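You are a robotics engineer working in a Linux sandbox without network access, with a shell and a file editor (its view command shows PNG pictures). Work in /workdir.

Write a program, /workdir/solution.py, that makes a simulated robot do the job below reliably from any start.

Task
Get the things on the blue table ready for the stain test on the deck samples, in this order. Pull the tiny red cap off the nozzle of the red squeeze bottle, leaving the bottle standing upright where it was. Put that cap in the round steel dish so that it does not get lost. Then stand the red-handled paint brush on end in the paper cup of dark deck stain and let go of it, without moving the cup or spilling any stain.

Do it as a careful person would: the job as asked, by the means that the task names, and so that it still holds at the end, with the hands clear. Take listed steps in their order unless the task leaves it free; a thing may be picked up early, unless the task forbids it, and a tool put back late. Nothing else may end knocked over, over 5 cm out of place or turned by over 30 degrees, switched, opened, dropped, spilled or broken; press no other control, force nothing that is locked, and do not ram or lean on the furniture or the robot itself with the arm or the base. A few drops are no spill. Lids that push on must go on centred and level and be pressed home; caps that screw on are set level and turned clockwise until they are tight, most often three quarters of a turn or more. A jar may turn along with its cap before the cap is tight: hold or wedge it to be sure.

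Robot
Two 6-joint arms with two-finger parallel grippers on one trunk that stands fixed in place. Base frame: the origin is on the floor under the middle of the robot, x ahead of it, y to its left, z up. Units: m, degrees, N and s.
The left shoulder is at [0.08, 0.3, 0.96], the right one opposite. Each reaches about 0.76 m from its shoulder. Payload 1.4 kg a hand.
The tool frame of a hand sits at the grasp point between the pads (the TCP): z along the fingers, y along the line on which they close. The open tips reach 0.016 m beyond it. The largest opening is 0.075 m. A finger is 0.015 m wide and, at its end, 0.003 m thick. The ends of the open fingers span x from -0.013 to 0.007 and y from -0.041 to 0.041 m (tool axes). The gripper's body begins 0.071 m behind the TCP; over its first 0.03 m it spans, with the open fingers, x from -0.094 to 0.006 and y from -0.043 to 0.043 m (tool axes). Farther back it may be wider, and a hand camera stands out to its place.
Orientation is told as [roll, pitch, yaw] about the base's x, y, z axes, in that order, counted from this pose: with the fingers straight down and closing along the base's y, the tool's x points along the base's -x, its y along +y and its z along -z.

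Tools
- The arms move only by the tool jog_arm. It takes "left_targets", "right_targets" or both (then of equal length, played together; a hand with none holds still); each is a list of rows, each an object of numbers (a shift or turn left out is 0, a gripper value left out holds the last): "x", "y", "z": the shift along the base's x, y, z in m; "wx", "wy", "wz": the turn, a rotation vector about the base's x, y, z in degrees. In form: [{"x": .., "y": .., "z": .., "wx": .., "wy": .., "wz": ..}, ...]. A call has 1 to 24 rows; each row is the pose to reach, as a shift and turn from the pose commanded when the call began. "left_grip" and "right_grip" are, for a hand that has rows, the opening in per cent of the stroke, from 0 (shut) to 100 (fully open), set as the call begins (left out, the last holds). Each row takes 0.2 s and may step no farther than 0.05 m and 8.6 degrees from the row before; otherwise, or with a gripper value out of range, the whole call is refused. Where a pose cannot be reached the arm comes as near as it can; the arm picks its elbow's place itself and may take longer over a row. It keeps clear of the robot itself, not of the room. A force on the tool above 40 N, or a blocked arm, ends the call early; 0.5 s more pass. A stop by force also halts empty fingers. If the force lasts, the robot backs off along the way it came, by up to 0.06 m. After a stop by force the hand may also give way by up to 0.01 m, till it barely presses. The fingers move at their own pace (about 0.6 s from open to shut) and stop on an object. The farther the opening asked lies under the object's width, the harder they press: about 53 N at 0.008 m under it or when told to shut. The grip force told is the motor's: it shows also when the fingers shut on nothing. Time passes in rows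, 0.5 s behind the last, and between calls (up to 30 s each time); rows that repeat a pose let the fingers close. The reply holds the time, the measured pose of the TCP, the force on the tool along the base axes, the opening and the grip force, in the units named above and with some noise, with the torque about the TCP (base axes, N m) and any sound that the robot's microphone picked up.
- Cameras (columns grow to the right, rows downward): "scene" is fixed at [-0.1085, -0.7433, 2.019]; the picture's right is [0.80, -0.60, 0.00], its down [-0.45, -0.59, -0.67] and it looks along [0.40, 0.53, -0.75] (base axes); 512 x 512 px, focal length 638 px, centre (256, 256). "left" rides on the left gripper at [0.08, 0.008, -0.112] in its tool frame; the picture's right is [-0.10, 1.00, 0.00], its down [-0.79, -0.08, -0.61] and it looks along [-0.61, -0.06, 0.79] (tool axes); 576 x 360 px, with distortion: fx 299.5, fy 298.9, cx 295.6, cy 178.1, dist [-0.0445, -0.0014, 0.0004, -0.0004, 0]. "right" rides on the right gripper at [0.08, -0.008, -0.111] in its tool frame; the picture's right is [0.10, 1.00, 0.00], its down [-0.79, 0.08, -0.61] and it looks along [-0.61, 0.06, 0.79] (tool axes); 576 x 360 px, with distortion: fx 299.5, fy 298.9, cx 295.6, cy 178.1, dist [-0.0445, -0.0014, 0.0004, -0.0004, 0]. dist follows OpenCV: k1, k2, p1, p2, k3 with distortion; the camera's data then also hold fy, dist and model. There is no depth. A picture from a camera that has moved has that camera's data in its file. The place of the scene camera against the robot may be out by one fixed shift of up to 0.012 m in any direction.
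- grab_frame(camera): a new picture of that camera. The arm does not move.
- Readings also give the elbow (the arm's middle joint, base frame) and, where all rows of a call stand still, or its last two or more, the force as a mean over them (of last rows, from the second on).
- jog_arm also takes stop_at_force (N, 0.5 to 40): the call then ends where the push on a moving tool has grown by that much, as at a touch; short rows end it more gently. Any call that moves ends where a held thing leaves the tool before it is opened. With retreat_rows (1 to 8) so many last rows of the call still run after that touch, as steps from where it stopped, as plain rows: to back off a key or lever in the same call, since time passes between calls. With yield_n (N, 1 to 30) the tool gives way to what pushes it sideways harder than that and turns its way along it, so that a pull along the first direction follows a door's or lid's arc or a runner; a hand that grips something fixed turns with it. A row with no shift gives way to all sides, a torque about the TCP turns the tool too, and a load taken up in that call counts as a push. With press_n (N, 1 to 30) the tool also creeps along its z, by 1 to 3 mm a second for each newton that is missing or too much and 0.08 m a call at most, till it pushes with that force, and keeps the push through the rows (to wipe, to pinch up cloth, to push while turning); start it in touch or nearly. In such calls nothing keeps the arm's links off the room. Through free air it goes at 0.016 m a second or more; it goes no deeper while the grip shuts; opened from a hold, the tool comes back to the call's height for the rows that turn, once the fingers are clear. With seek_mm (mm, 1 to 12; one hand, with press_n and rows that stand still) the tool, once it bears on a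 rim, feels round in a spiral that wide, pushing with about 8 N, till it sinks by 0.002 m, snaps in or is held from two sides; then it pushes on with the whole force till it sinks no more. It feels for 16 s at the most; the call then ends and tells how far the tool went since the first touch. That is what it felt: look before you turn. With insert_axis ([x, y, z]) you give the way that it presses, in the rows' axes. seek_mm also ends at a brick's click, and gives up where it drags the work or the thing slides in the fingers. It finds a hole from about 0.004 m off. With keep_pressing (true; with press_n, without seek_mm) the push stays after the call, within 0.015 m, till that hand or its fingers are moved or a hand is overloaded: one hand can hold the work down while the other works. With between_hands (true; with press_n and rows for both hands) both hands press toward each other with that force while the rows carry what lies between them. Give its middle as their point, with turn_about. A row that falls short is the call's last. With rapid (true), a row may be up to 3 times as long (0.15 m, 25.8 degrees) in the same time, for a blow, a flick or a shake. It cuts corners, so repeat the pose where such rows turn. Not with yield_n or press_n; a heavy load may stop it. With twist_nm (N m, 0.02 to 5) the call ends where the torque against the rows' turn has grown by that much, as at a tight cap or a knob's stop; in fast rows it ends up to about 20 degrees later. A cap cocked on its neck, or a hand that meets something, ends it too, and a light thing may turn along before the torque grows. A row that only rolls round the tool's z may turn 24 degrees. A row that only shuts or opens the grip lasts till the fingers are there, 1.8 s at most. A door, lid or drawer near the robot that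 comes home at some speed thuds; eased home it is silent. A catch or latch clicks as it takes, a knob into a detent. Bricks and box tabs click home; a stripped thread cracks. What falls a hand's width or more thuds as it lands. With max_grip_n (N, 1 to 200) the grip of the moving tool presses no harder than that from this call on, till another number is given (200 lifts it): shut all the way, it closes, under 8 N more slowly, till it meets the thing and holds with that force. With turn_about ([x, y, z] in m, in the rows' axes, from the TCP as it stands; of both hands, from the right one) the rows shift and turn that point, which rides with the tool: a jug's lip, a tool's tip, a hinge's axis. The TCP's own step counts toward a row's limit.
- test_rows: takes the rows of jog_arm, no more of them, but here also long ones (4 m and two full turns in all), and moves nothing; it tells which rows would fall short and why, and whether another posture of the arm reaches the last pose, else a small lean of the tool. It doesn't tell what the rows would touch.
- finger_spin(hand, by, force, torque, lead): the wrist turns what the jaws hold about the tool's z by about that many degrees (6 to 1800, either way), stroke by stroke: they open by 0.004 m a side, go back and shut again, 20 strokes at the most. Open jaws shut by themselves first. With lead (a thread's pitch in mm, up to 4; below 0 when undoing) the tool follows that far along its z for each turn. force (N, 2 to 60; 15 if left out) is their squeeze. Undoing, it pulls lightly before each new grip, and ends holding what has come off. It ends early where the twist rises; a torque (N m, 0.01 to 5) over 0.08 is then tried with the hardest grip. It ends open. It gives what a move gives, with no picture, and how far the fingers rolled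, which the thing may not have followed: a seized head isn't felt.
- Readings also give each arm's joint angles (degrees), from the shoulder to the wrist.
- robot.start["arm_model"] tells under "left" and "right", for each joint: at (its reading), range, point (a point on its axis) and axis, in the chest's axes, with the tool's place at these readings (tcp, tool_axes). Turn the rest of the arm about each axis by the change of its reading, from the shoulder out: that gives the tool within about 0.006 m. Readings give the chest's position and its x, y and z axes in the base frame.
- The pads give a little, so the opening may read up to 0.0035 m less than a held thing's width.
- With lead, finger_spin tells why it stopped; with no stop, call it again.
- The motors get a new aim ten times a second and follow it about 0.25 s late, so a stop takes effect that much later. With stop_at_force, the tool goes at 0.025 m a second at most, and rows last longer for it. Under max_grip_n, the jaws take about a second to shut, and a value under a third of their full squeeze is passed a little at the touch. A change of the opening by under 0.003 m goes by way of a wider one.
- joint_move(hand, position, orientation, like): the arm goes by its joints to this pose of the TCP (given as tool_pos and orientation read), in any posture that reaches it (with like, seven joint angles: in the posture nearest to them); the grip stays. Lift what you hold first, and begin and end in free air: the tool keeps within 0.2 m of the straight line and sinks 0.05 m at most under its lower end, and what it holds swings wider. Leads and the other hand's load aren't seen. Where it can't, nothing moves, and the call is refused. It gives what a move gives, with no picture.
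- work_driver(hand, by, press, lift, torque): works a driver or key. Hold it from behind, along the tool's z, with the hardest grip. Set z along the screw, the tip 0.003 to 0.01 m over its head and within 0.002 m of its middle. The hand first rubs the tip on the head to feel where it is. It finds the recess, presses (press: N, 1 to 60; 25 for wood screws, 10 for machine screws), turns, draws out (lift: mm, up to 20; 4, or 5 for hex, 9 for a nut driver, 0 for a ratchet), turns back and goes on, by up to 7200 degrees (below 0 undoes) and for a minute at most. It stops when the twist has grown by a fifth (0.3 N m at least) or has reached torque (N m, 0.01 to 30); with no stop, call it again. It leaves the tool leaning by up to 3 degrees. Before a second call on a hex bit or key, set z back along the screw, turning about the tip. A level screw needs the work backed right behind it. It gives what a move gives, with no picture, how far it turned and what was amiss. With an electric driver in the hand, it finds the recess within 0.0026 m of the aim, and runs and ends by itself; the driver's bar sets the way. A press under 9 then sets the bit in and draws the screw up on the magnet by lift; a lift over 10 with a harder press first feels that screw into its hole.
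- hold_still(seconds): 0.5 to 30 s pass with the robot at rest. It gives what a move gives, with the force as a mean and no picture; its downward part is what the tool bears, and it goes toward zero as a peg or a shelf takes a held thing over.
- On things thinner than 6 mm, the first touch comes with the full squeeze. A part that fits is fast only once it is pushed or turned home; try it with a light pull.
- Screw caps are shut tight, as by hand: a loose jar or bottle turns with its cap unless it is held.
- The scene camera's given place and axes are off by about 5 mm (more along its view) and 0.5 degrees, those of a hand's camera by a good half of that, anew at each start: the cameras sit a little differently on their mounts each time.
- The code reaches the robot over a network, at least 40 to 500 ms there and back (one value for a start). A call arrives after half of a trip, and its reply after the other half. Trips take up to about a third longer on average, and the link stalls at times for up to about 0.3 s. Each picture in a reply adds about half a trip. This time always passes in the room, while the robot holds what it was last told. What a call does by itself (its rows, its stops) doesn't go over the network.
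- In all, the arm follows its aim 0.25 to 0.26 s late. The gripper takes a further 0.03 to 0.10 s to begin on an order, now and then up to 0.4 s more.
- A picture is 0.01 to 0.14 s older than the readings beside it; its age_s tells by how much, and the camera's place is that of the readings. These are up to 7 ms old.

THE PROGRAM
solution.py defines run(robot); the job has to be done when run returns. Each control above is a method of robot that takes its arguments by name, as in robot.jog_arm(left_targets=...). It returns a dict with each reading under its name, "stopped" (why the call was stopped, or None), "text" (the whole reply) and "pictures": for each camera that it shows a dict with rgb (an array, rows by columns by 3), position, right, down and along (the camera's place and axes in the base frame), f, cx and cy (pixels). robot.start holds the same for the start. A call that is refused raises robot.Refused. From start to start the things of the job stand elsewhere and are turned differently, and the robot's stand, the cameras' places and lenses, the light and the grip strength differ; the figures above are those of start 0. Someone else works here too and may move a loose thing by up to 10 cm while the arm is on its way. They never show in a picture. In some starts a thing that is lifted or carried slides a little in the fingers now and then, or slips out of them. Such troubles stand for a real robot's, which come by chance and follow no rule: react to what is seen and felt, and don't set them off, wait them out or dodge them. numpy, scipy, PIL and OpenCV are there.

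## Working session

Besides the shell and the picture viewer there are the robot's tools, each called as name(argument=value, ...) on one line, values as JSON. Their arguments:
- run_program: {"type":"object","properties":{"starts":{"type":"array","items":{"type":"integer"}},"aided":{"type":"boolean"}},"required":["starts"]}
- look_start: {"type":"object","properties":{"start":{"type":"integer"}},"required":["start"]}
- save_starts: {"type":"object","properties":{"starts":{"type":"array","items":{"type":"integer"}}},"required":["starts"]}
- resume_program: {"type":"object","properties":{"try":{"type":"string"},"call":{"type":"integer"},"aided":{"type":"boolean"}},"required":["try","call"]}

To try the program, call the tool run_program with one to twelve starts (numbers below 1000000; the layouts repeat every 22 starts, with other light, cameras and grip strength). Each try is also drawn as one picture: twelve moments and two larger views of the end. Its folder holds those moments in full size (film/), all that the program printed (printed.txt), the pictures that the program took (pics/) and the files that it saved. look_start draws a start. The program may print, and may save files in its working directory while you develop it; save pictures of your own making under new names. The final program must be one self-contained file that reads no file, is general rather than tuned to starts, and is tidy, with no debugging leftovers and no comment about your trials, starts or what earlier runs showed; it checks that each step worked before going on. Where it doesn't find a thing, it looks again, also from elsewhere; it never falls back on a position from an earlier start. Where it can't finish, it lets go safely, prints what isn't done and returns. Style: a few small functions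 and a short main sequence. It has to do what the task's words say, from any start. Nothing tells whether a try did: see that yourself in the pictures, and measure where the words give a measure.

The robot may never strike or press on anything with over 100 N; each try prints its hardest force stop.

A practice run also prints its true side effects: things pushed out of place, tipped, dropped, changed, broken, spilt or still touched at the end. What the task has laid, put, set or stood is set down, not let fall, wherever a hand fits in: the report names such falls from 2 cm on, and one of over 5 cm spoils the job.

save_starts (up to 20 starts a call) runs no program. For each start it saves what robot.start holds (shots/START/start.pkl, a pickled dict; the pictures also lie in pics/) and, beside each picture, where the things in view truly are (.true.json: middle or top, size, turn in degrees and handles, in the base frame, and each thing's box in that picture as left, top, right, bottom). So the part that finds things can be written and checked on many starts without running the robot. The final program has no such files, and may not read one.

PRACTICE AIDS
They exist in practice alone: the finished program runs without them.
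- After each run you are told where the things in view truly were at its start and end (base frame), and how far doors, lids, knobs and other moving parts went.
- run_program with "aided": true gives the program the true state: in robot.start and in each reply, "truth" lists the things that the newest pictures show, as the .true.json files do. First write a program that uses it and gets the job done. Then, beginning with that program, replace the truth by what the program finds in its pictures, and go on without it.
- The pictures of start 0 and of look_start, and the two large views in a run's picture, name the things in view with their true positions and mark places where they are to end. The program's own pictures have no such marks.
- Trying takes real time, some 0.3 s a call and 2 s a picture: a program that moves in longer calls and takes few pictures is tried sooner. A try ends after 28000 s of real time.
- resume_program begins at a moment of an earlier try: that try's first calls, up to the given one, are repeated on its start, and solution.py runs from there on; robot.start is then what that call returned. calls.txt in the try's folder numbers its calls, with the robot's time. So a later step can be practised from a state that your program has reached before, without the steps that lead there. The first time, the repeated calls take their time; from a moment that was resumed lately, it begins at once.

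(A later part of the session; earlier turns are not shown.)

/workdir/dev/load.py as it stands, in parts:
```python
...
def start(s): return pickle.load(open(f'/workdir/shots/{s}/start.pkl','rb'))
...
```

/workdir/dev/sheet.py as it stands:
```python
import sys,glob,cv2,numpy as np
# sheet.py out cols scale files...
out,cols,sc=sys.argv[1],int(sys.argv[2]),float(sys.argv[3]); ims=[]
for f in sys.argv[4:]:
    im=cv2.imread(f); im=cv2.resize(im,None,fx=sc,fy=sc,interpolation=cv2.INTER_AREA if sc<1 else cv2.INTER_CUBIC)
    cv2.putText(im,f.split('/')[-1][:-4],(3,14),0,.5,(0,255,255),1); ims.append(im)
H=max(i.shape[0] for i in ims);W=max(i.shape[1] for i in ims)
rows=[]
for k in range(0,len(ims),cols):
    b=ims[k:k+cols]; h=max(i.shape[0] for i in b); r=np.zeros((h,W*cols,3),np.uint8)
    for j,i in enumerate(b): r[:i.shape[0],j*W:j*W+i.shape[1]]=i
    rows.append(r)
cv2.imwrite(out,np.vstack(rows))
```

```bash
cd /workdir; cat src/c_vision.py; cat dev/kin.py dev/exp_lib.py dev/load.py dev/t11.py
```

```text
# ---------------------------------------------------------------- seeing

def ramp(values, low, high):
    return np.clip((values - low) / (high - low), 0, 1)


class View:
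    """An undistorted picture with its colour maps, taken by an eye (the scene camera or an arm)."""

    def __init__(self, picture, eye=None):
        self.eye = eye
        self.T = pose(picture["position"], np.array([picture[k] for k in ("right", "down", "along")]).T)
        self.f = np.array([picture["f"], picture.get("fy", picture["f"])])
        self.centre = np.array([picture["cx"], picture["cy"]])
        self.rgb = np.asarray(picture["rgb"], np.float32)
        if "dist" in picture:
            K = np.array([[self.f[0], 0, self.centre[0]], [0, self.f[1], self.centre[1]], [0, 0, 1]])
            self.rgb = cv2.undistort(self.rgb, K, np.array(picture["dist"], float))
        self.size = np.array(self.rgb.shape[1::-1])
        self.clear = np.pad(np.ones(self.size[::-1] - 6, np.uint8), 3)
        smooth = cv2.GaussianBlur(self.rgb, (0, 0), 0.6)
        self.tone = np.sqrt(smooth / 255)
        r, g, b = smooth.transpose(2, 0, 1)
        red = ramp((r - g - np.abs(g - b)) / (r + 20), 0.1, 0.4)
        warm = ramp((r - b) / (r + b + 20), -0.25, 0) * (1 - red)
        self.maps = {"red": red, "warm": warm, "dark": warm * (1 - ramp(r, 110, 190)),
                     "dull": 1 - ramp(np.abs(r - b), 25, 70)}

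    def camera(self):
        return self.eye.camera(self)

    def project(self, points):
        """Pixels of points given in the camera's frame."""
        return points[..., :2] / np.maximum(points[..., 2:], 0.01) * self.f + self.centre

    def hide(self, points):
        """Leave out the part of the picture that these points (camera frame) enclose."""
        hull = cv2.convexHull(np.rint(self.project(points)).astype(np.int32))
        cv2.fillConvexPoly(self.clear, hull, 0)

    def shows(self, pixels):
        at = np.clip(np.rint(pixels), 0, self.size - 1).astype(int)
        return self.clear[at[..., 1], at[..., 0]] > 0

    def sample(self, colours, pixels):
        """For each row of pixels, how much they look like that row's colour."""
        values = np.zeros(pixels.shape[:-1])
        for colour in set(colours):
            rows = colours == colour
            values[rows] = lookup(self.maps[colour], pixels[rows])
        return values

    def edge(self, colours, inner, outer):
        """How much these pairs of pixels look like the inside and outside of a thing of that colour."""
        step = np.linalg.norm(lookup(self.tone, inner) - lookup(self.tone, outer), axis=-1)
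        return self.sample(colours, inner) * (1 - 0.6 * self.sample(colours, outer)) * step / (step + 0.08) * 1.3


def lookup(image, pixels):
    if not pixels.size:
        return np.zeros(pixels.shape[:-1] + image.shape[2:])
    return cv2.remap(image, pixels.astype(np.float32), None, cv2.INTER_LINEAR, borderMode=cv2.BORDER_REPLICATE)


def outline(view, shape, T):
    """Edge points (own frame), their outward normals, lengths and colours for a shape at T (camera frame)."""
    seen = apply(T, shape.rings)
    pixels = np.clip(view.project(seen), -3000, 3000).astype(np.float32)
    covered = np.zeros((1024, 1024), np.uint8)
    origin = np.maximum(pixels.min((0, 1)), -100) - 4
    zoom = 1000 / max((np.minimum(pixels.max((0, 1)), view.size + 100) - origin).max() + 4, 100)
    starts, ends, colours = [], [], []
    for i, colour in enumerate(shape.colours):
        if seen[i:i + 2, :, 2].min() > 0.03:
            flat = pixels[i:i + 2].reshape(-1, 2)
            hull = cv2.convexHull(flat, returnPoints=False).ravel()
            cv2.fillConvexPoly(covered, np.rint((flat[hull] - origin) * zoom).astype(np.int32), 1)
            corners = shape.rings[i:i + 2].reshape(-1, 3)[hull]
            starts += list(corners)
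            ends += list(np.roll(corners, -1, 0))
            colours += [colour] * len(hull)
    count = len(starts)
    if shape.seam:
        ring = seen[shape.seam]
        facing = (unit(ring - ring.mean(0)) * unit(ring)).sum(1) < -0.1
        corners = shape.rings[shape.seam]
        starts += list(np.roll(corners, -1, 0)[facing])
        ends += list(corners[facing])
        colours += [shape.colours[shape.seam]] * facing.sum()
    starts, ends = np.reshape(starts, (-1, 3)), np.reshape(ends, (-1, 3))
    points = (starts + ends) / 2
    along = view.project(apply(T, ends)) - view.project(apply(T, starts))
    normals = unit(along[:, ::-1] * [1, -1])
    at = np.clip(np.rint((view.project(apply(T, points)) - origin) * zoom + 2 * normals), 0, 1023).astype(int)
    keep = (covered[at[:, 1], at[:, 0]] == 0) | (np.arange(len(points)) >= count)
    return points[keep], normals[keep], np.linalg.norm(along, axis=1)[keep], np.array(colours)[keep]


def match_edges(view, shape, T, reach):
    """Where the picture has the shape's edges: points, normals, found pixels, weights, share found."""
    points, normals, lengths, colours = outline(view, shape, T)
    pixels = view.project(apply(T, points))
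    keep = view.shows(pixels + 4 * normals) & view.shows(pixels - 4 * normals)
    points, normals, lengths, colours, pixels = (a[keep] for a in (points, normals, lengths, colours, pixels))
    steps = np.arange(-reach - 2, reach + 2.1, 0.5)
    lines = pixels[:, None] + steps[:, None] * normals[:, None]
    drop = view.edge(colours, lines[:, :-8], lines[:, 8:])
    best = (drop * (1 - 0.4 * (steps[4:-4] / reach) ** 2)).argmax(1)
    rows = np.arange(len(points))
    window = best[:, None] + np.arange(9)
    rgb = lookup(view.rgb, lines[rows[:, None], window])
    slope = np.maximum((np.diff(rgb, axis=1) * (rgb[:, -1:] - rgb[:, :1])).sum(-1), 0) ** 2 + 1e-6
    offset = (slope * (steps[window[:, 1:]] - 0.25)).sum(1) / slope.sum(1)
    strength = ramp(drop[rows, best], 0.2, 0.5)
    share = (strength * lengths * (np.abs(offset) < 1.6)).sum() / max(lengths.sum(), 1)
    return points, normals, pixels + offset[:, None] * normals, np.sqrt(strength * np.minimum(lengths, 12) / 4), share


def fit(sightings, parts, reaches=(10, 6, 4, 3, 2)):
    """Fit outlines to pictures by changing the errors of the parts, each within about its spread.

    sightings() lists (view, shape, pose in the camera's frame). Returns the share of each outline
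    that its picture bears out.
    """
    before = np.array([part.error for part in parts])
    spread = np.array([part.spread for part in parts], float)

    def misfit(x, matches, scale):
        change = np.zeros(spread.shape)
        change[spread > 0] = x
        for part, error in zip(parts, before + change * spread):
            part.error = error
        rows = [x]
        for (view, _, T), (points, normals, found, weights, _) in zip(sightings(), matches):
            miss = ((view.project(apply(T, points)) - found) * normals).sum(1)
            rows.append(weights * np.sign(miss) * scale * np.sqrt(np.log1p((miss / scale) ** 2)))
        return np.concatenate(rows)

    x = np.zeros((spread > 0).sum())
    for reach in reaches:
        matches = [match_edges(*sighting, reach) for sighting in sightings()]
        x = least_squares(misfit, x, args=(matches, reach / 3), method="lm", max_nfev=8 * (len(x) + 1)).x
        misfit(x, [], 1)
    return [match_edges(*sighting, 2)[4] for sighting in sightings()]


def scan(view, camera, shape, T, shifts):
    """How well the shape's outline fits the picture at T moved by each of the shifts (base frame)."""
    to_camera = np.linalg.inv(camera)
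    T = to_camera @ T
    points, normals, lengths, colours = outline(view, shape, T)
    near = (np.abs(view.project(apply(T, points)) - view.size / 2) < view.size / 2 + 30).all(1)
    enough = min(0.7 * lengths.sum(), 350)
    lengths = lengths * near
    if lengths.sum() < 20:
        return np.zeros(len(shifts))
    picks = np.searchsorted(np.cumsum(lengths), (np.arange(70) + 0.5) / 70 * lengths.sum())
    seen = apply(T, points[picks])[:, None] + shifts @ to_camera[:3, :3].T
    pixels = view.project(seen)
    margin = normals[picks, None] * np.clip(0.004 * view.f[0] / np.maximum(seen[..., 2:], 0.01), 2, 10)
    visible = view.shows(pixels)
    edges = view.edge(colours[picks], pixels - margin, pixels + margin)
    return (edges * visible).sum(0) / np.maximum(visible.sum(0), 70 * enough / lengths.sum())


def search(view, shape, poses, spots):
    """The best of the poses, moved to the best of the spots, and its score."""
    camera = view.camera()
    to_camera = np.linalg.inv(camera)
    picks = np.linspace(0, len(shape.colours) - 1, 8).astype(int)
    best = 0, None
    for T in poses:
        axis = apply(T, shape.rings[picks].mean(1))
        pixels = view.project(apply(to_camera, axis[:, None] + spots))
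        visible = view.shows(pixels)
        match = (view.sample(np.array(shape.colours)[picks], pixels) * visible).sum(0)
        likely = spots[match > 0.55 * np.maximum(visible.sum(0), 1)]
        tiles = np.floor(likely[:, :2] / 0.06) @ [1, 100]
        for tile in set(tiles):
            group = likely[tiles == tile]
            scores = scan(view, camera, shape, nudge(T, group.mean(0)), group - group.mean(0))
            if scores.max() > best[0]:
                best = scores.max(), nudge(T, group[scores.argmax()])
    return best


def grid(*spans):
    """All combinations of the values from -half to half in the given steps, one (half, step) an axis."""
    axes = [np.arange(-round(half / step), round(half / step) + 1) * step for half, step in spans]
    return np.array(list(itertools.product(*axes)))


import numpy as np, time
from scipy.spatial.transform import Rotation as Rot
DOWN=np.diag([-1.,1,-1])
def rv(v): return Rot.from_rotvec(v).as_matrix()
def ori2R(o): return Rot.from_euler('xyz',o,degrees=True).as_matrix()@DOWN
def R2ori(R): return Rot.from_matrix(R@DOWN).as_euler('xyz',degrees=True)
def axrot(a,t):
    x,y,z=a; c,s=np.cos(t),np.sin(t); C=1-c
    return np.array([[c+x*x*C,x*y*C-z*s,x*z*C+y*s],[y*x*C+z*s,c+y*y*C,y*z*C-x*s],[z*x*C-y*s,z*y*C+x*s,c+z*z*C]])
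class Kin:
    def __init__(s,start,side):
        m=start['arm_model'][side]; ix=[0,1,3,4,5,6]
        c=np.array(start['chest position'])
        s.q0=np.radians(np.array(m['at'])[ix]); s.lim=np.radians(np.array(m['range'])[ix])
        s.pt=np.array(m['point'])[ix]+c; s.ax=np.array(m['axis'])[ix]; s.ax/=np.linalg.norm(s.ax,axis=1)[:,None]
        s.tcp=np.array(m['tcp'])+c; s.R=Rot.from_matrix(np.array(m['tool_axes']).T).as_matrix()
    def fk(s,q,full=False):
        R=np.eye(3); t=np.zeros(3); P=[];A=[]
        for i in range(6):
            P.append(R@s.pt[i]+t); A.append(R@s.ax[i])
            Ri=axrot(s.ax[i],q[i]-s.q0[i]); t=t+R@(s.pt[i]-Ri@s.pt[i]); R=R@Ri
        p=R@s.tcp+t
        return (p,R@s.R,np.array(P),np.array(A)) if full else (p,R@s.R)
    def ik(s,p,R,q=None,it=60):
        q=(s.q0 if q is None else q).copy()
        for _ in range(it):
            pp,RR,P,A=s.fk(q,True)
            e=np.r_[p-pp,0.2*Rot.from_matrix(R@RR.T).as_rotvec()]
            if np.linalg.norm(e)<2e-4: break
            J=np.r_[np.cross(A,pp-P).T,0.2*A.T]
            dq=J.T@np.linalg.solve(J@J.T+1e-4*np.eye(6),e)
            q=np.clip(q+dq*min(1,0.4/np.abs(dq).max()),s.lim[:,0],s.lim[:,1])
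        return q,np.linalg.norm(e)
def aim(yaw,pitch,roll=0):
    "fingers pointing 'pitch' deg up from straight down toward heading yaw; roll about tool z"
    return axrot((0,0,1),np.radians(yaw))@axrot((0,1,0),-np.radians(pitch))@DOWN@axrot((0,0,1),np.radians(roll))
import pickle
np.set_printoptions(precision=4,suppress=True,linewidth=160)
LOG=[]
IX=[0,1,3,4,5,6]
class Arm:
    def __init__(s,robot,side):
        s.robot,s.side=robot,side; s.kin=Kin(robot.start,side); s.take(robot.start)
    def take(s,r):
        s.r=r; g=lambda k: np.array(r[s.side+'_'+k])
        s.p,s.R,s.q,s.F,s.w=g('tool_pos'),ori2R(g('orientation')),np.radians(g('joint angles')[IX]),g('force'),float(g('grip_width'))
    def jog(s,poses,grip=None,tag='',**kw):
        bp,bR=s.p,s.R
        for k in range(0,len(poses),24):
            rows=[dict(zip(('x','y','z','wx','wy','wz'),map(float,np.r_[p-bp,Rot.from_matrix(R@bR.T).as_rotvec(degrees=True)]))) for p,R in poses[k:k+24]]
            a={s.side+'_targets':rows}
            if grip is not None: a[s.side+'_grip']=grip
            r=s.robot.jog_arm(**a,**kw); s.take(r); bp,bR=poses[k:k+24][-1]
            short=[v for kk,v in r.items() if 'reach' in kk]
            print(f"{tag} t={r['clock']} {s.side[0]} at {s.p} err {(1000*(s.p-bp)).round(1)} rot {Rot.from_matrix(s.R@bR.T).as_rotvec(degrees=True).round(1)} F {s.F} w {s.w} gf {r[s.side+'_grip_force']} {r['stopped'] or ''} {short or ''} {r.get('heard','')}")
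            LOG.append((tag,r))
            if r['stopped'] or short: break
        return r
    def line(s,p,R=None,step=0.03,hold=0,**kw):
        R=s.R if R is None else R; p=np.array(p,float)
        w=Rot.from_matrix(R@s.R.T).as_rotvec()
        n=int(max(1,np.ceil(np.linalg.norm(p-s.p)/step),np.ceil(np.degrees(np.linalg.norm(w))/8)))
        return s.jog([(s.p+(p-s.p)*t,rv(w*t)@s.R) for t in list(np.arange(1,n+1)/n)+[1]*hold],**kw)
    def joints(s,q,**kw):
        n=1
        while True:
            P=[s.kin.fk(s.q+(q-s.q)*t) for t in np.linspace(0,1,n+1)]
            if all(np.linalg.norm(a[0]-b[0])<.04 and np.linalg.norm(Rot.from_matrix(a[1]@b[1].T).as_rotvec(degrees=True))<7.5 for a,b in zip(P,P[1:])): break
            n+=1
        return s.jog(P[1:],**kw)
    def go(s,p,R,**kw):
        q,e=s.kin.ik(np.array(p),R,s.q); assert e<2e-3,(p,e)
        return s.joints(q,**kw)
    def grip(s,g,n=4,**kw): return s.line(s.p,hold=n-1,grip=g,**kw)
    def look(s,tag='',cam=None):
        r=s.robot.grab_frame(camera=cam or s.side); LOG.append((tag,dict(r,arm=s.r))); return r
def thing(r,name):
    for t in r['truth']:
        if t['name'].startswith(name): return t
def dump(): pickle.dump(LOG,open('log.pkl','wb'))
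import pickle,json,glob,sys,os,time
for _f in sorted(glob.glob('/workdir/src/*.py')): exec(compile(open(_f).read(),_f,'exec'))
np.set_printoptions(precision=4,suppress=True,linewidth=170)
inv=np.linalg.inv
def start(s): return pickle.load(open(f'/workdir/shots/{s}/start.pkl','rb'))
def truth_of(t):
    o={}
    for x in t:
        n=x['name']; c=x.get('centre',x.get('top'))
        if n.startswith('red sq'): o['bottle']=standing(c)
        if n.startswith('steel'): o['dish']=standing(c)
        if n.startswith('paint b'): o['brush']=lying(c,x['yaw']*DEG)
        if n.startswith('cup') or n.startswith('stain cup'): o['cup']=standing(c)
    return o
def truth(s):
    o={}
    for k in (s%22+22,s%22):
        for f in glob.glob(f'/workdir/shots/{k}/pics/*.true.json'): o.update(truth_of(json.load(open(f))['things']))
    return o
def pic(f):
    d=json.load(open(f[:-4]+'.json')); d['rgb']=cv2.imread(f)[:,:,::-1]; return d
def draw(view,items,z=1,crop=None):
    im=cv2.resize(view.rgb[:,:,::-1].clip(0,255).astype(np.uint8),None,fx=z,fy=z,interpolation=cv2.INTER_CUBIC); allp=[]
    for sh,T in items:
        p,n,l,c=outline(view,sh,T); uv=view.project(apply(T,p)); allp+=list(uv)
        for q in uv: cv2.circle(im,tuple(np.rint((q+.5)*z-.5).astype(int).tolist()),1 if z>1 else 0,(0,255,0),-1)
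    if crop:
        c=(np.clip(np.min(allp,0),0,view.size)+np.clip(np.max(allp,0),0,view.size))/2*z
        im=cv2.getRectSubPix(im,crop,tuple(np.rint(c).tolist()))
    return im
def tile(ims,cols,out='/workdir/dev/s.jpg'):
    H=max(i.shape[0] for i in ims);W=max(i.shape[1] for i in ims); n=-(-len(ims)//cols)
    S=np.zeros((H*n,W*cols,3),np.uint8)
    for k,i in enumerate(ims): S[k//cols*H:k//cols*H+i.shape[0],k%cols*W:k%cols*W+i.shape[1]]=i
    cv2.imwrite(out,S)
exec(open('/workdir/dev/load.py').read())
class Eye:
    def camera(s,v): return v.T
class P:
    def __init__(s,sp): s.error=np.zeros(6); s.spread=sp
SH=dict(bottle=CAPPED_BOTTLE,dish=DISH,cup=CUP,brush=BRUSH)
spots=grid((.33,.006),(.55,.006),(0,1))+[.58,-.08,0]
def ref(v,k,T):
    if T is None: return 0
    p=P([.01,.01,.008,0,0,.1*(k=='brush')])
    return fit(lambda:[(v,SH[k],inv(v.T)@nudge(T,p.error[:3],p.error[3:]))],[p],(5,3,2))[0]
for s in range(40):
    if s==9: continue
    v=View(start(s)['pictures']['scene'],Eye()); tr=truth(s); o=f'{s:2d} ';t=time.time()
    for k in tr:
        poses=[lying((0,0),a*DEG) for a in range(0,360,10)] if k=='brush' else [standing((0,0))]
        near=np.linalg.norm(spots[:,:2]-apply(tr[k],[0,0,.111*(k=='brush')])[:2],axis=1)<.06
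        sc,T=search(v,SH[k],poses,spots[near])
        sc2,T2=search(v,SH[k],poses,spots[~near])
        o+=f"{k[:3]} {sc:.2f}/{sc2:.2f} {ref(v,k,T):.2f}/{ref(v,k,T2):.2f} | "
    print(o,round(time.time()-t,1))
```

```bash
cd /workdir; cat dev/e3.py; cat dev/t9.py dev/t10.py dev/t12.py; python3 -c "
import pickle,json
s=pickle.load(open('shots/0/start.pkl','rb'))
print(s.keys()); print(json.dumps(s['arm_model'],default=lambda x:x.tolist()))
"; cat shots/0/pics/000_scene.true.json | head -c 3000
```

```text
def run(robot):
    L=Arm(robot,'left')
    b=np.array(thing(robot.start,'red sq')['centre']); b[2]=1.119
    yaw=np.degrees(np.arctan2(b[1]-.3,b[0]-.06))
    L.joints(np.radians([0,-20,90,30,90,0]),tag='up')
    R=aim(yaw,90)
    L.go(b-R[:,2]*.12+[0,0,.02],R,tag='pre')
    for d,h in ((.12,-.08),(.08,-.06),(.05,-.04),(.03,-.016)):
        L.line(b-R[:,2]*d+[0,0,h],R,tag='near'); L.look('b')
    L.grip(35)
    g=b+R[:,2]*.008+[0,0,-.016]
    L.line(g,R,step=.01,tag='in'); L.look('c');L.line(g,R,tag='in'); L.look('c')
    L.grip(0,n=8,max_grip_n=20); L.look('c')
    for k in range(5):
        L.line(L.p+[0,0,.008],step=.002,tag='pull'); r=L.look('p'); r=L.look('p','scene')
        print([(t['name'],t['centre']) for t in r['truth'] if t['name'][:3] in('red','noz')])
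    dump()
exec(open('/workdir/dev/load.py').read())
from scipy.spatial.transform import Rotation as Rot
def tool(r,side): return pose(r[side+'_tool_pos'],Rot.from_euler('xyz',r[side+'_orientation'],degrees=True).as_matrix()@np.diag([-1.,1,-1]))
class F: seam=None
def finger(y,sg):
    rows=np.array([[16,5,-3,3],[-11,6,-22,5],[-45,6,-49,20]],float)
    rows[0,1:]+=y[0:3]; rows[1]+=[y[3],y[8],y[4],y[5]]; rows[2,1:]+=[y[8],y[6],y[7]]
    rows=np.vstack([np.linspace(rows[0],rows[1],6)[:-1],np.linspace(rows[1],rows[2],8)])
    f=F(); f.rings=np.array([[[lo,0,z],[hi,0,z],[lo,sg*t,z],[hi,sg*min(t,3),z]] for z,lo,hi,t in rows])/1000; f.colours=['dull']*(len(rows)-1); f.rows=rows
    return f
V=[]
for s in range(40):
    if s==9: continue
    for side in('left','right'):
        v=View(start(s)['pictures'][side]); V.append([v,inv(tool(start(s),side))@v.T,s,side])
y=np.zeros(9); N=9
X0=[]
for v,M,s,side in V:
    G=grid((.008,.001),(.008,.001),(0,1))
    sc=sum(scan(v,M,finger(y,g),pose([0,g*.0375,0]),G) for g in(-1,1)); X0.append(np.r_[-G[sc.argmax()],0,0,0])
X0=np.array(X0); spread=np.array([.003]*3+[.005]*3)
for it,reach in enumerate((8,6,4,3,2,2,2,2,2)):
    H=np.eye(N)/3**2; g=y/9; back=[];tot=cnt=0;shs=[]
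    for (v,M,s,side),x in zip(V,X0):
        J=[];r=[]
        for sg in(-1,1):
            f=finger(y,sg); TT=lambda x:inv(nudge(M,x[:3],x[3:]))@pose([0,sg*.0375,0])
            p,n,fo,w,sh=match_edges(v,f,TT(x),reach); shs.append(sh)
            ok=p[:,2]>-.044; p,n,fo,w=p[ok],n[ok],fo[ok],w[ok]
            A=f.rings.reshape(-1,3); mid=(A[:,None]+A[None])/2; ij=[np.unravel_index(np.linalg.norm(mid-q,axis=2).argmin(),mid.shape[:2]) for q in p]
            res=lambda p,T:((v.project(apply(T,p))-fo)*n).sum(1)
            r0=res(p,TT(x)); w=w/np.sqrt(1+(r0/(reach/3))**2); j=np.zeros((len(p),N+6))
            for a in range(N):
                B=finger(y+.01*np.eye(N)[a],sg).rings.reshape(-1,3); j[:,a]=(res(np.array([(B[i]+B[k])/2 for i,k in ij]),TT(x))-r0)/.01
            for a in range(6): j[:,N+a]=(res(p,TT(x+np.eye(6)[a]*1e-5))-r0)/1e-5
            J.append(j*w[:,None]); r.append(r0*w); tot+=(r0**2*w**2).sum(); cnt+=(w**2).sum()
        J=np.vstack(J);r=np.concatenate(r); A=J.T@J; b=J.T@r
        Cc=inv(A[N:,N:]+np.diag(1/spread**2)); bc=b[N:]+x/spread**2
        H+=A[:N,:N]-A[:N,N:]@Cc@A[N:,:N]; g=g+b[:N]-A[:N,N:]@Cc@bc; back.append((Cc,bc,A[N:,:N]))
    dy=-np.linalg.solve(H,g) if it>0 else 0*y; y+=dy
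    for x,(Cc,bc,B) in zip(X0,back): x-=Cc@(bc+B@dy)
    print(it,np.sqrt(tot/cnt).round(3),np.abs(dy).max().round(2),np.percentile(shs,[5,25,50]))
print(finger(y,1).rows[[0,5,-1]])
for k in(0,1): print(X0[k::2].mean(0),X0[k::2].std(0))
tile([draw(V[k][0],[(finger(y,sg),inv(nudge(V[k][1],X0[k][:3],X0[k][3:]))@pose([0,sg*.0375,0])) for sg in(-1,1)],2,(800,340)) for k in (0,1,4,5,20,21)],2)
exec(open('/workdir/dev/load.py').read())
sys.path.insert(0,'dev'); import kin
SH=dict(bottle=CAPPED_BOTTLE,dish=DISH,cup=CUP,brush=BRUSH)
H=pickle.load(open('dev/hand.pkl','rb'))
for s in(0,7,8):
  for side in('left','right'):
    K=kin.Kin(start(s),side); fk=lambda q:pose(*K.fk(q)); tr=truth(s); D=[]
    for o in H:
        if o['s']!=s or o['side']!=side or sum(np.array(o['sh'])>.45)<3: continue
        v=View(o['pic']); cam=o['cam']
        x,sh=fit(lambda x:[(v,SH[k],inv(nudge(cam,x[:3],x[3:]))@tr[k]) for k in SH],[.02]*3+[.05]*3,(4,3,2)); cam=nudge(cam,x[:3],x[3:])
        q=o['q']*DEG; D.append((q,inv(fk(q))@v.T,cam))
    def res(x):
        r=[]
        for q,M,cam in D:
            T=fk(q+x[:6])@nudge(M,x[6:9],x[9:]); r.append(np.r_[(T-cam)[:3,3]/.002,turn_vector(T[:3,:3]@cam[:3,:3].T)/(.3*DEG)])
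        return np.r_[np.ravel(r),x[:6]/(3*DEG),x[6:9]/.003,x[9:]/.005]
    x=least_squares(res,np.zeros(12)).x; r=res(x)[:-12].reshape(-1,6)
    print(s,side,len(D),'dq',(x[:6]/DEG).round(1),'mount',(x[6:9]*1000).round(1),'rms mm',(r[:,:3].std(0)*2).round(1),'deg',(r[:,3:].std(0)*.3).round(2))
exec(open('/workdir/dev/load.py').read())
ims=[]
for s in (1,10,11):
    v=View(start(s)['pictures']['scene'])
    ims+=[v.rgb[160:,:,::-1].astype(np.uint8),(np.dstack([v.maps['dark'],v.maps['pale'],v.maps['red']])[160:]*255).astype(np.uint8),(np.dstack([v.maps['warm']]*3)[160:]*255).astype(np.uint8)]
tile(ims,3)
dict_keys(['stopped', 'text', 'clock', 'left_tool_pos', 'left_orientation', 'left_force', 'left_torque', 'left_grip_width', 'left_grip_force', 'left_joint angles', 'left_elbow', 'right_tool_pos', 'right_orientation', 'right_force', 'right_torque', 'right_grip_width', 'right_grip_force', 'right_joint angles', 'right_elbow', 'chest position', 'chest axes', 'pictures', 'arm_model'])
{"left": {"at": [-0.11, 4.8, 0.0, 87.46, 87.8, 89.59, -0.23], "range": [[-148.0, 173.0], [-88.0, 118.0], [0.0, 0.0], [2.0, 175.0], [-88.0, 88.0], [2.0, 178.0], [-118.0, 118.0]], "point": [[0.06, 0.3, -0.0409], [0.08, 0.3, 0.0], [0.08, 0.3, 0.0], [0.1021, 0.3001, 0.2631], [0.3492, 0.3005, 0.3134], [0.3887, 0.3006, 0.2394], [0.3491, 0.3003, 0.2041]], "axis": [[0.0, 0.0, -1.0], [-0.002, 1.0, 0.0], [0.0, 0.0, 0.0], [-0.002, 1.0, 0.0], [-0.002, 1.0, 0.0], [1.0, 0.002, -0.0009], [0.0009, 0.0071, 1.0]], "slides": [false, false, false, false, false, false, false], "tcp": [0.305, 0.2995, 0.0731], "tool_axes": [[-1.0, 0.0021, 0.0009], [0.0021, 1.0, -0.0071], [-0.0009, -0.0071, -1.0]]}, "right": {"at": [-36.21, 1.38, 0.0, 90.73, 87.69, 90.49, -35.87], "range": [[-148.0, 173.0], [-88.0, 118.0], [0.0, 0.0], [2.0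, 175.0], [-88.0, 88.0], [2.0, 178.0], [-118.0, 118.0]], "point": [[0.06, -0.3, -0.0409], [0.0762, -0.3118, 0.0], [0.0762, -0.3118, 0.0], [0.0813, -0.3155, 0.2639], [0.2806, -0.4615, 0.3149], [0.3127, -0.485, 0.241], [0.2807, -0.462, 0.2056]], "axis": [[0.0, 0.0, 1.0], [0.5907, 0.8069, 0.0], [0.0, 0.0, 0.0], [0.5907, 0.8069, 0.0], [0.5907, 0.8069, 0.0], [-0.8069, 0.5907, -0.0036], [-0.0022, -0.009, -1.0]], "slides": [false, false, false, false, false, false, false], "tcp": [0.2364, -0.4629, 0.0747], "tool_axes": [[-1.0, 0.0059, 0.0021], [0.0059, 0.9999, -0.009], [-0.0022, -0.009, -1.0]]}}
{"time_s": 0.0, "things": [{"name": "red squeeze bottle", "centre": [0.727, 0.015, 1.006], "size": [0.057, 0.057, 0.213], "yaw": -180.0, "tilt": 0, "foot_top_z": [0.9, 1.113], "box": [325, 151, 356, 225]}, {"name": "steel parts dish", "centre": [0.454, 0.183, 0.921], "size": [0.15, 0.146, 0.042], "yaw": 121.0, "tilt": 0, "foot_top_z": [0.9, 0.942], "box": [173, 194, 236, 244]}, {"name": "paint brush", "centre": [0.442, -0.085, 0.908], "size": [0.22, 0.051, 0.017], "yaw": -28.0, "tilt": 0, "foot_top_z": [0.9, 0.917], "handles": [[0.385, -0.055, 0.908]], "box": [219, 280, 322, 309]}, {"name": "stain cup", "top": [0.634, -0.24, 0.905], "size": [0.042, 0.042], "yaw": 45.0}]}
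```

View /workdir/start0/pics/000_scene.png

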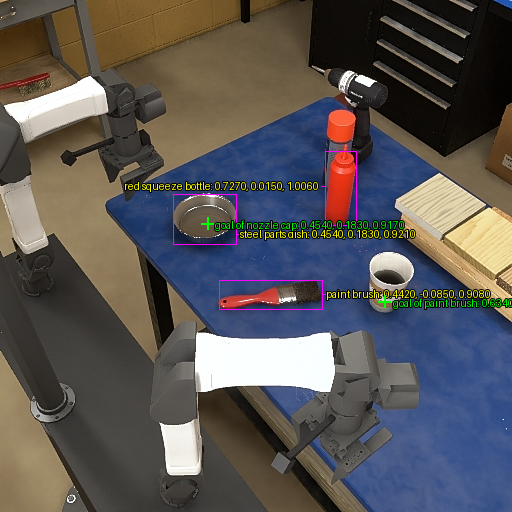

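```bash
cd /workdir; ls runs/006_start0/pics | head -40; ls runs/007_start1/pics/*.png; python3 dev/sheet.py dev/s.jpg 2 1 $(ls runs/006_start0/pics/*left.png | sed -n '2p;4p') $(ls runs/007_start1/pics/*left.png | sed -n '2p;4p;6p;12p')
```

```text
000_left.json
000_left.png
000_right.json
000_right.png
000_scene.json
000_scene.png
006_scene.json
006_scene.png
008_left.json
008_left.png
010_left.json
010_left.png
013_left.json
013_left.png
015_left.json
015_left.png
017_left.json
017_left.png
020_left.json
020_left.png
022_left.json
022_left.png
025_left.json
025_left.png
027_left.json
027_left.png
029_left.json
029_left.png
032_left.json
032_left.png
034_left.json
034_left.png
037_left.json
037_left.png
039_right.json
039_right.png
041_right.json
041_right.png
044_right.json
044_right.png
runs/007_start1/pics/000_left.png
runs/007_start1/pics/000_right.png
runs/007_start1/pics/000_scene.png
runs/007_start1/pics/005_left.png
runs/007_start1/pics/007_left.png
runs/007_start1/pics/009_left.png
runs/007_start1/pics/012_left.png
runs/007_start1/pics/015_left.png
runs/007_start1/pics/018_left.png
runs/007_start1/pics/020_left.png
runs/007_start1/pics/023_left.png
runs/007_start1/pics/024_scene.png
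runs/007_start1/pics/026_left.png
runs/007_start1/pics/027_scene.png
runs/007_start1/pics/029_left.png
runs/007_start1/pics/030_scene.png
runs/007_start1/pics/032_left.png
runs/007_start1/pics/033_scene.png
runs/007_start1/pics/035_left.png
runs/007_start1/pics/036_scene.png
```

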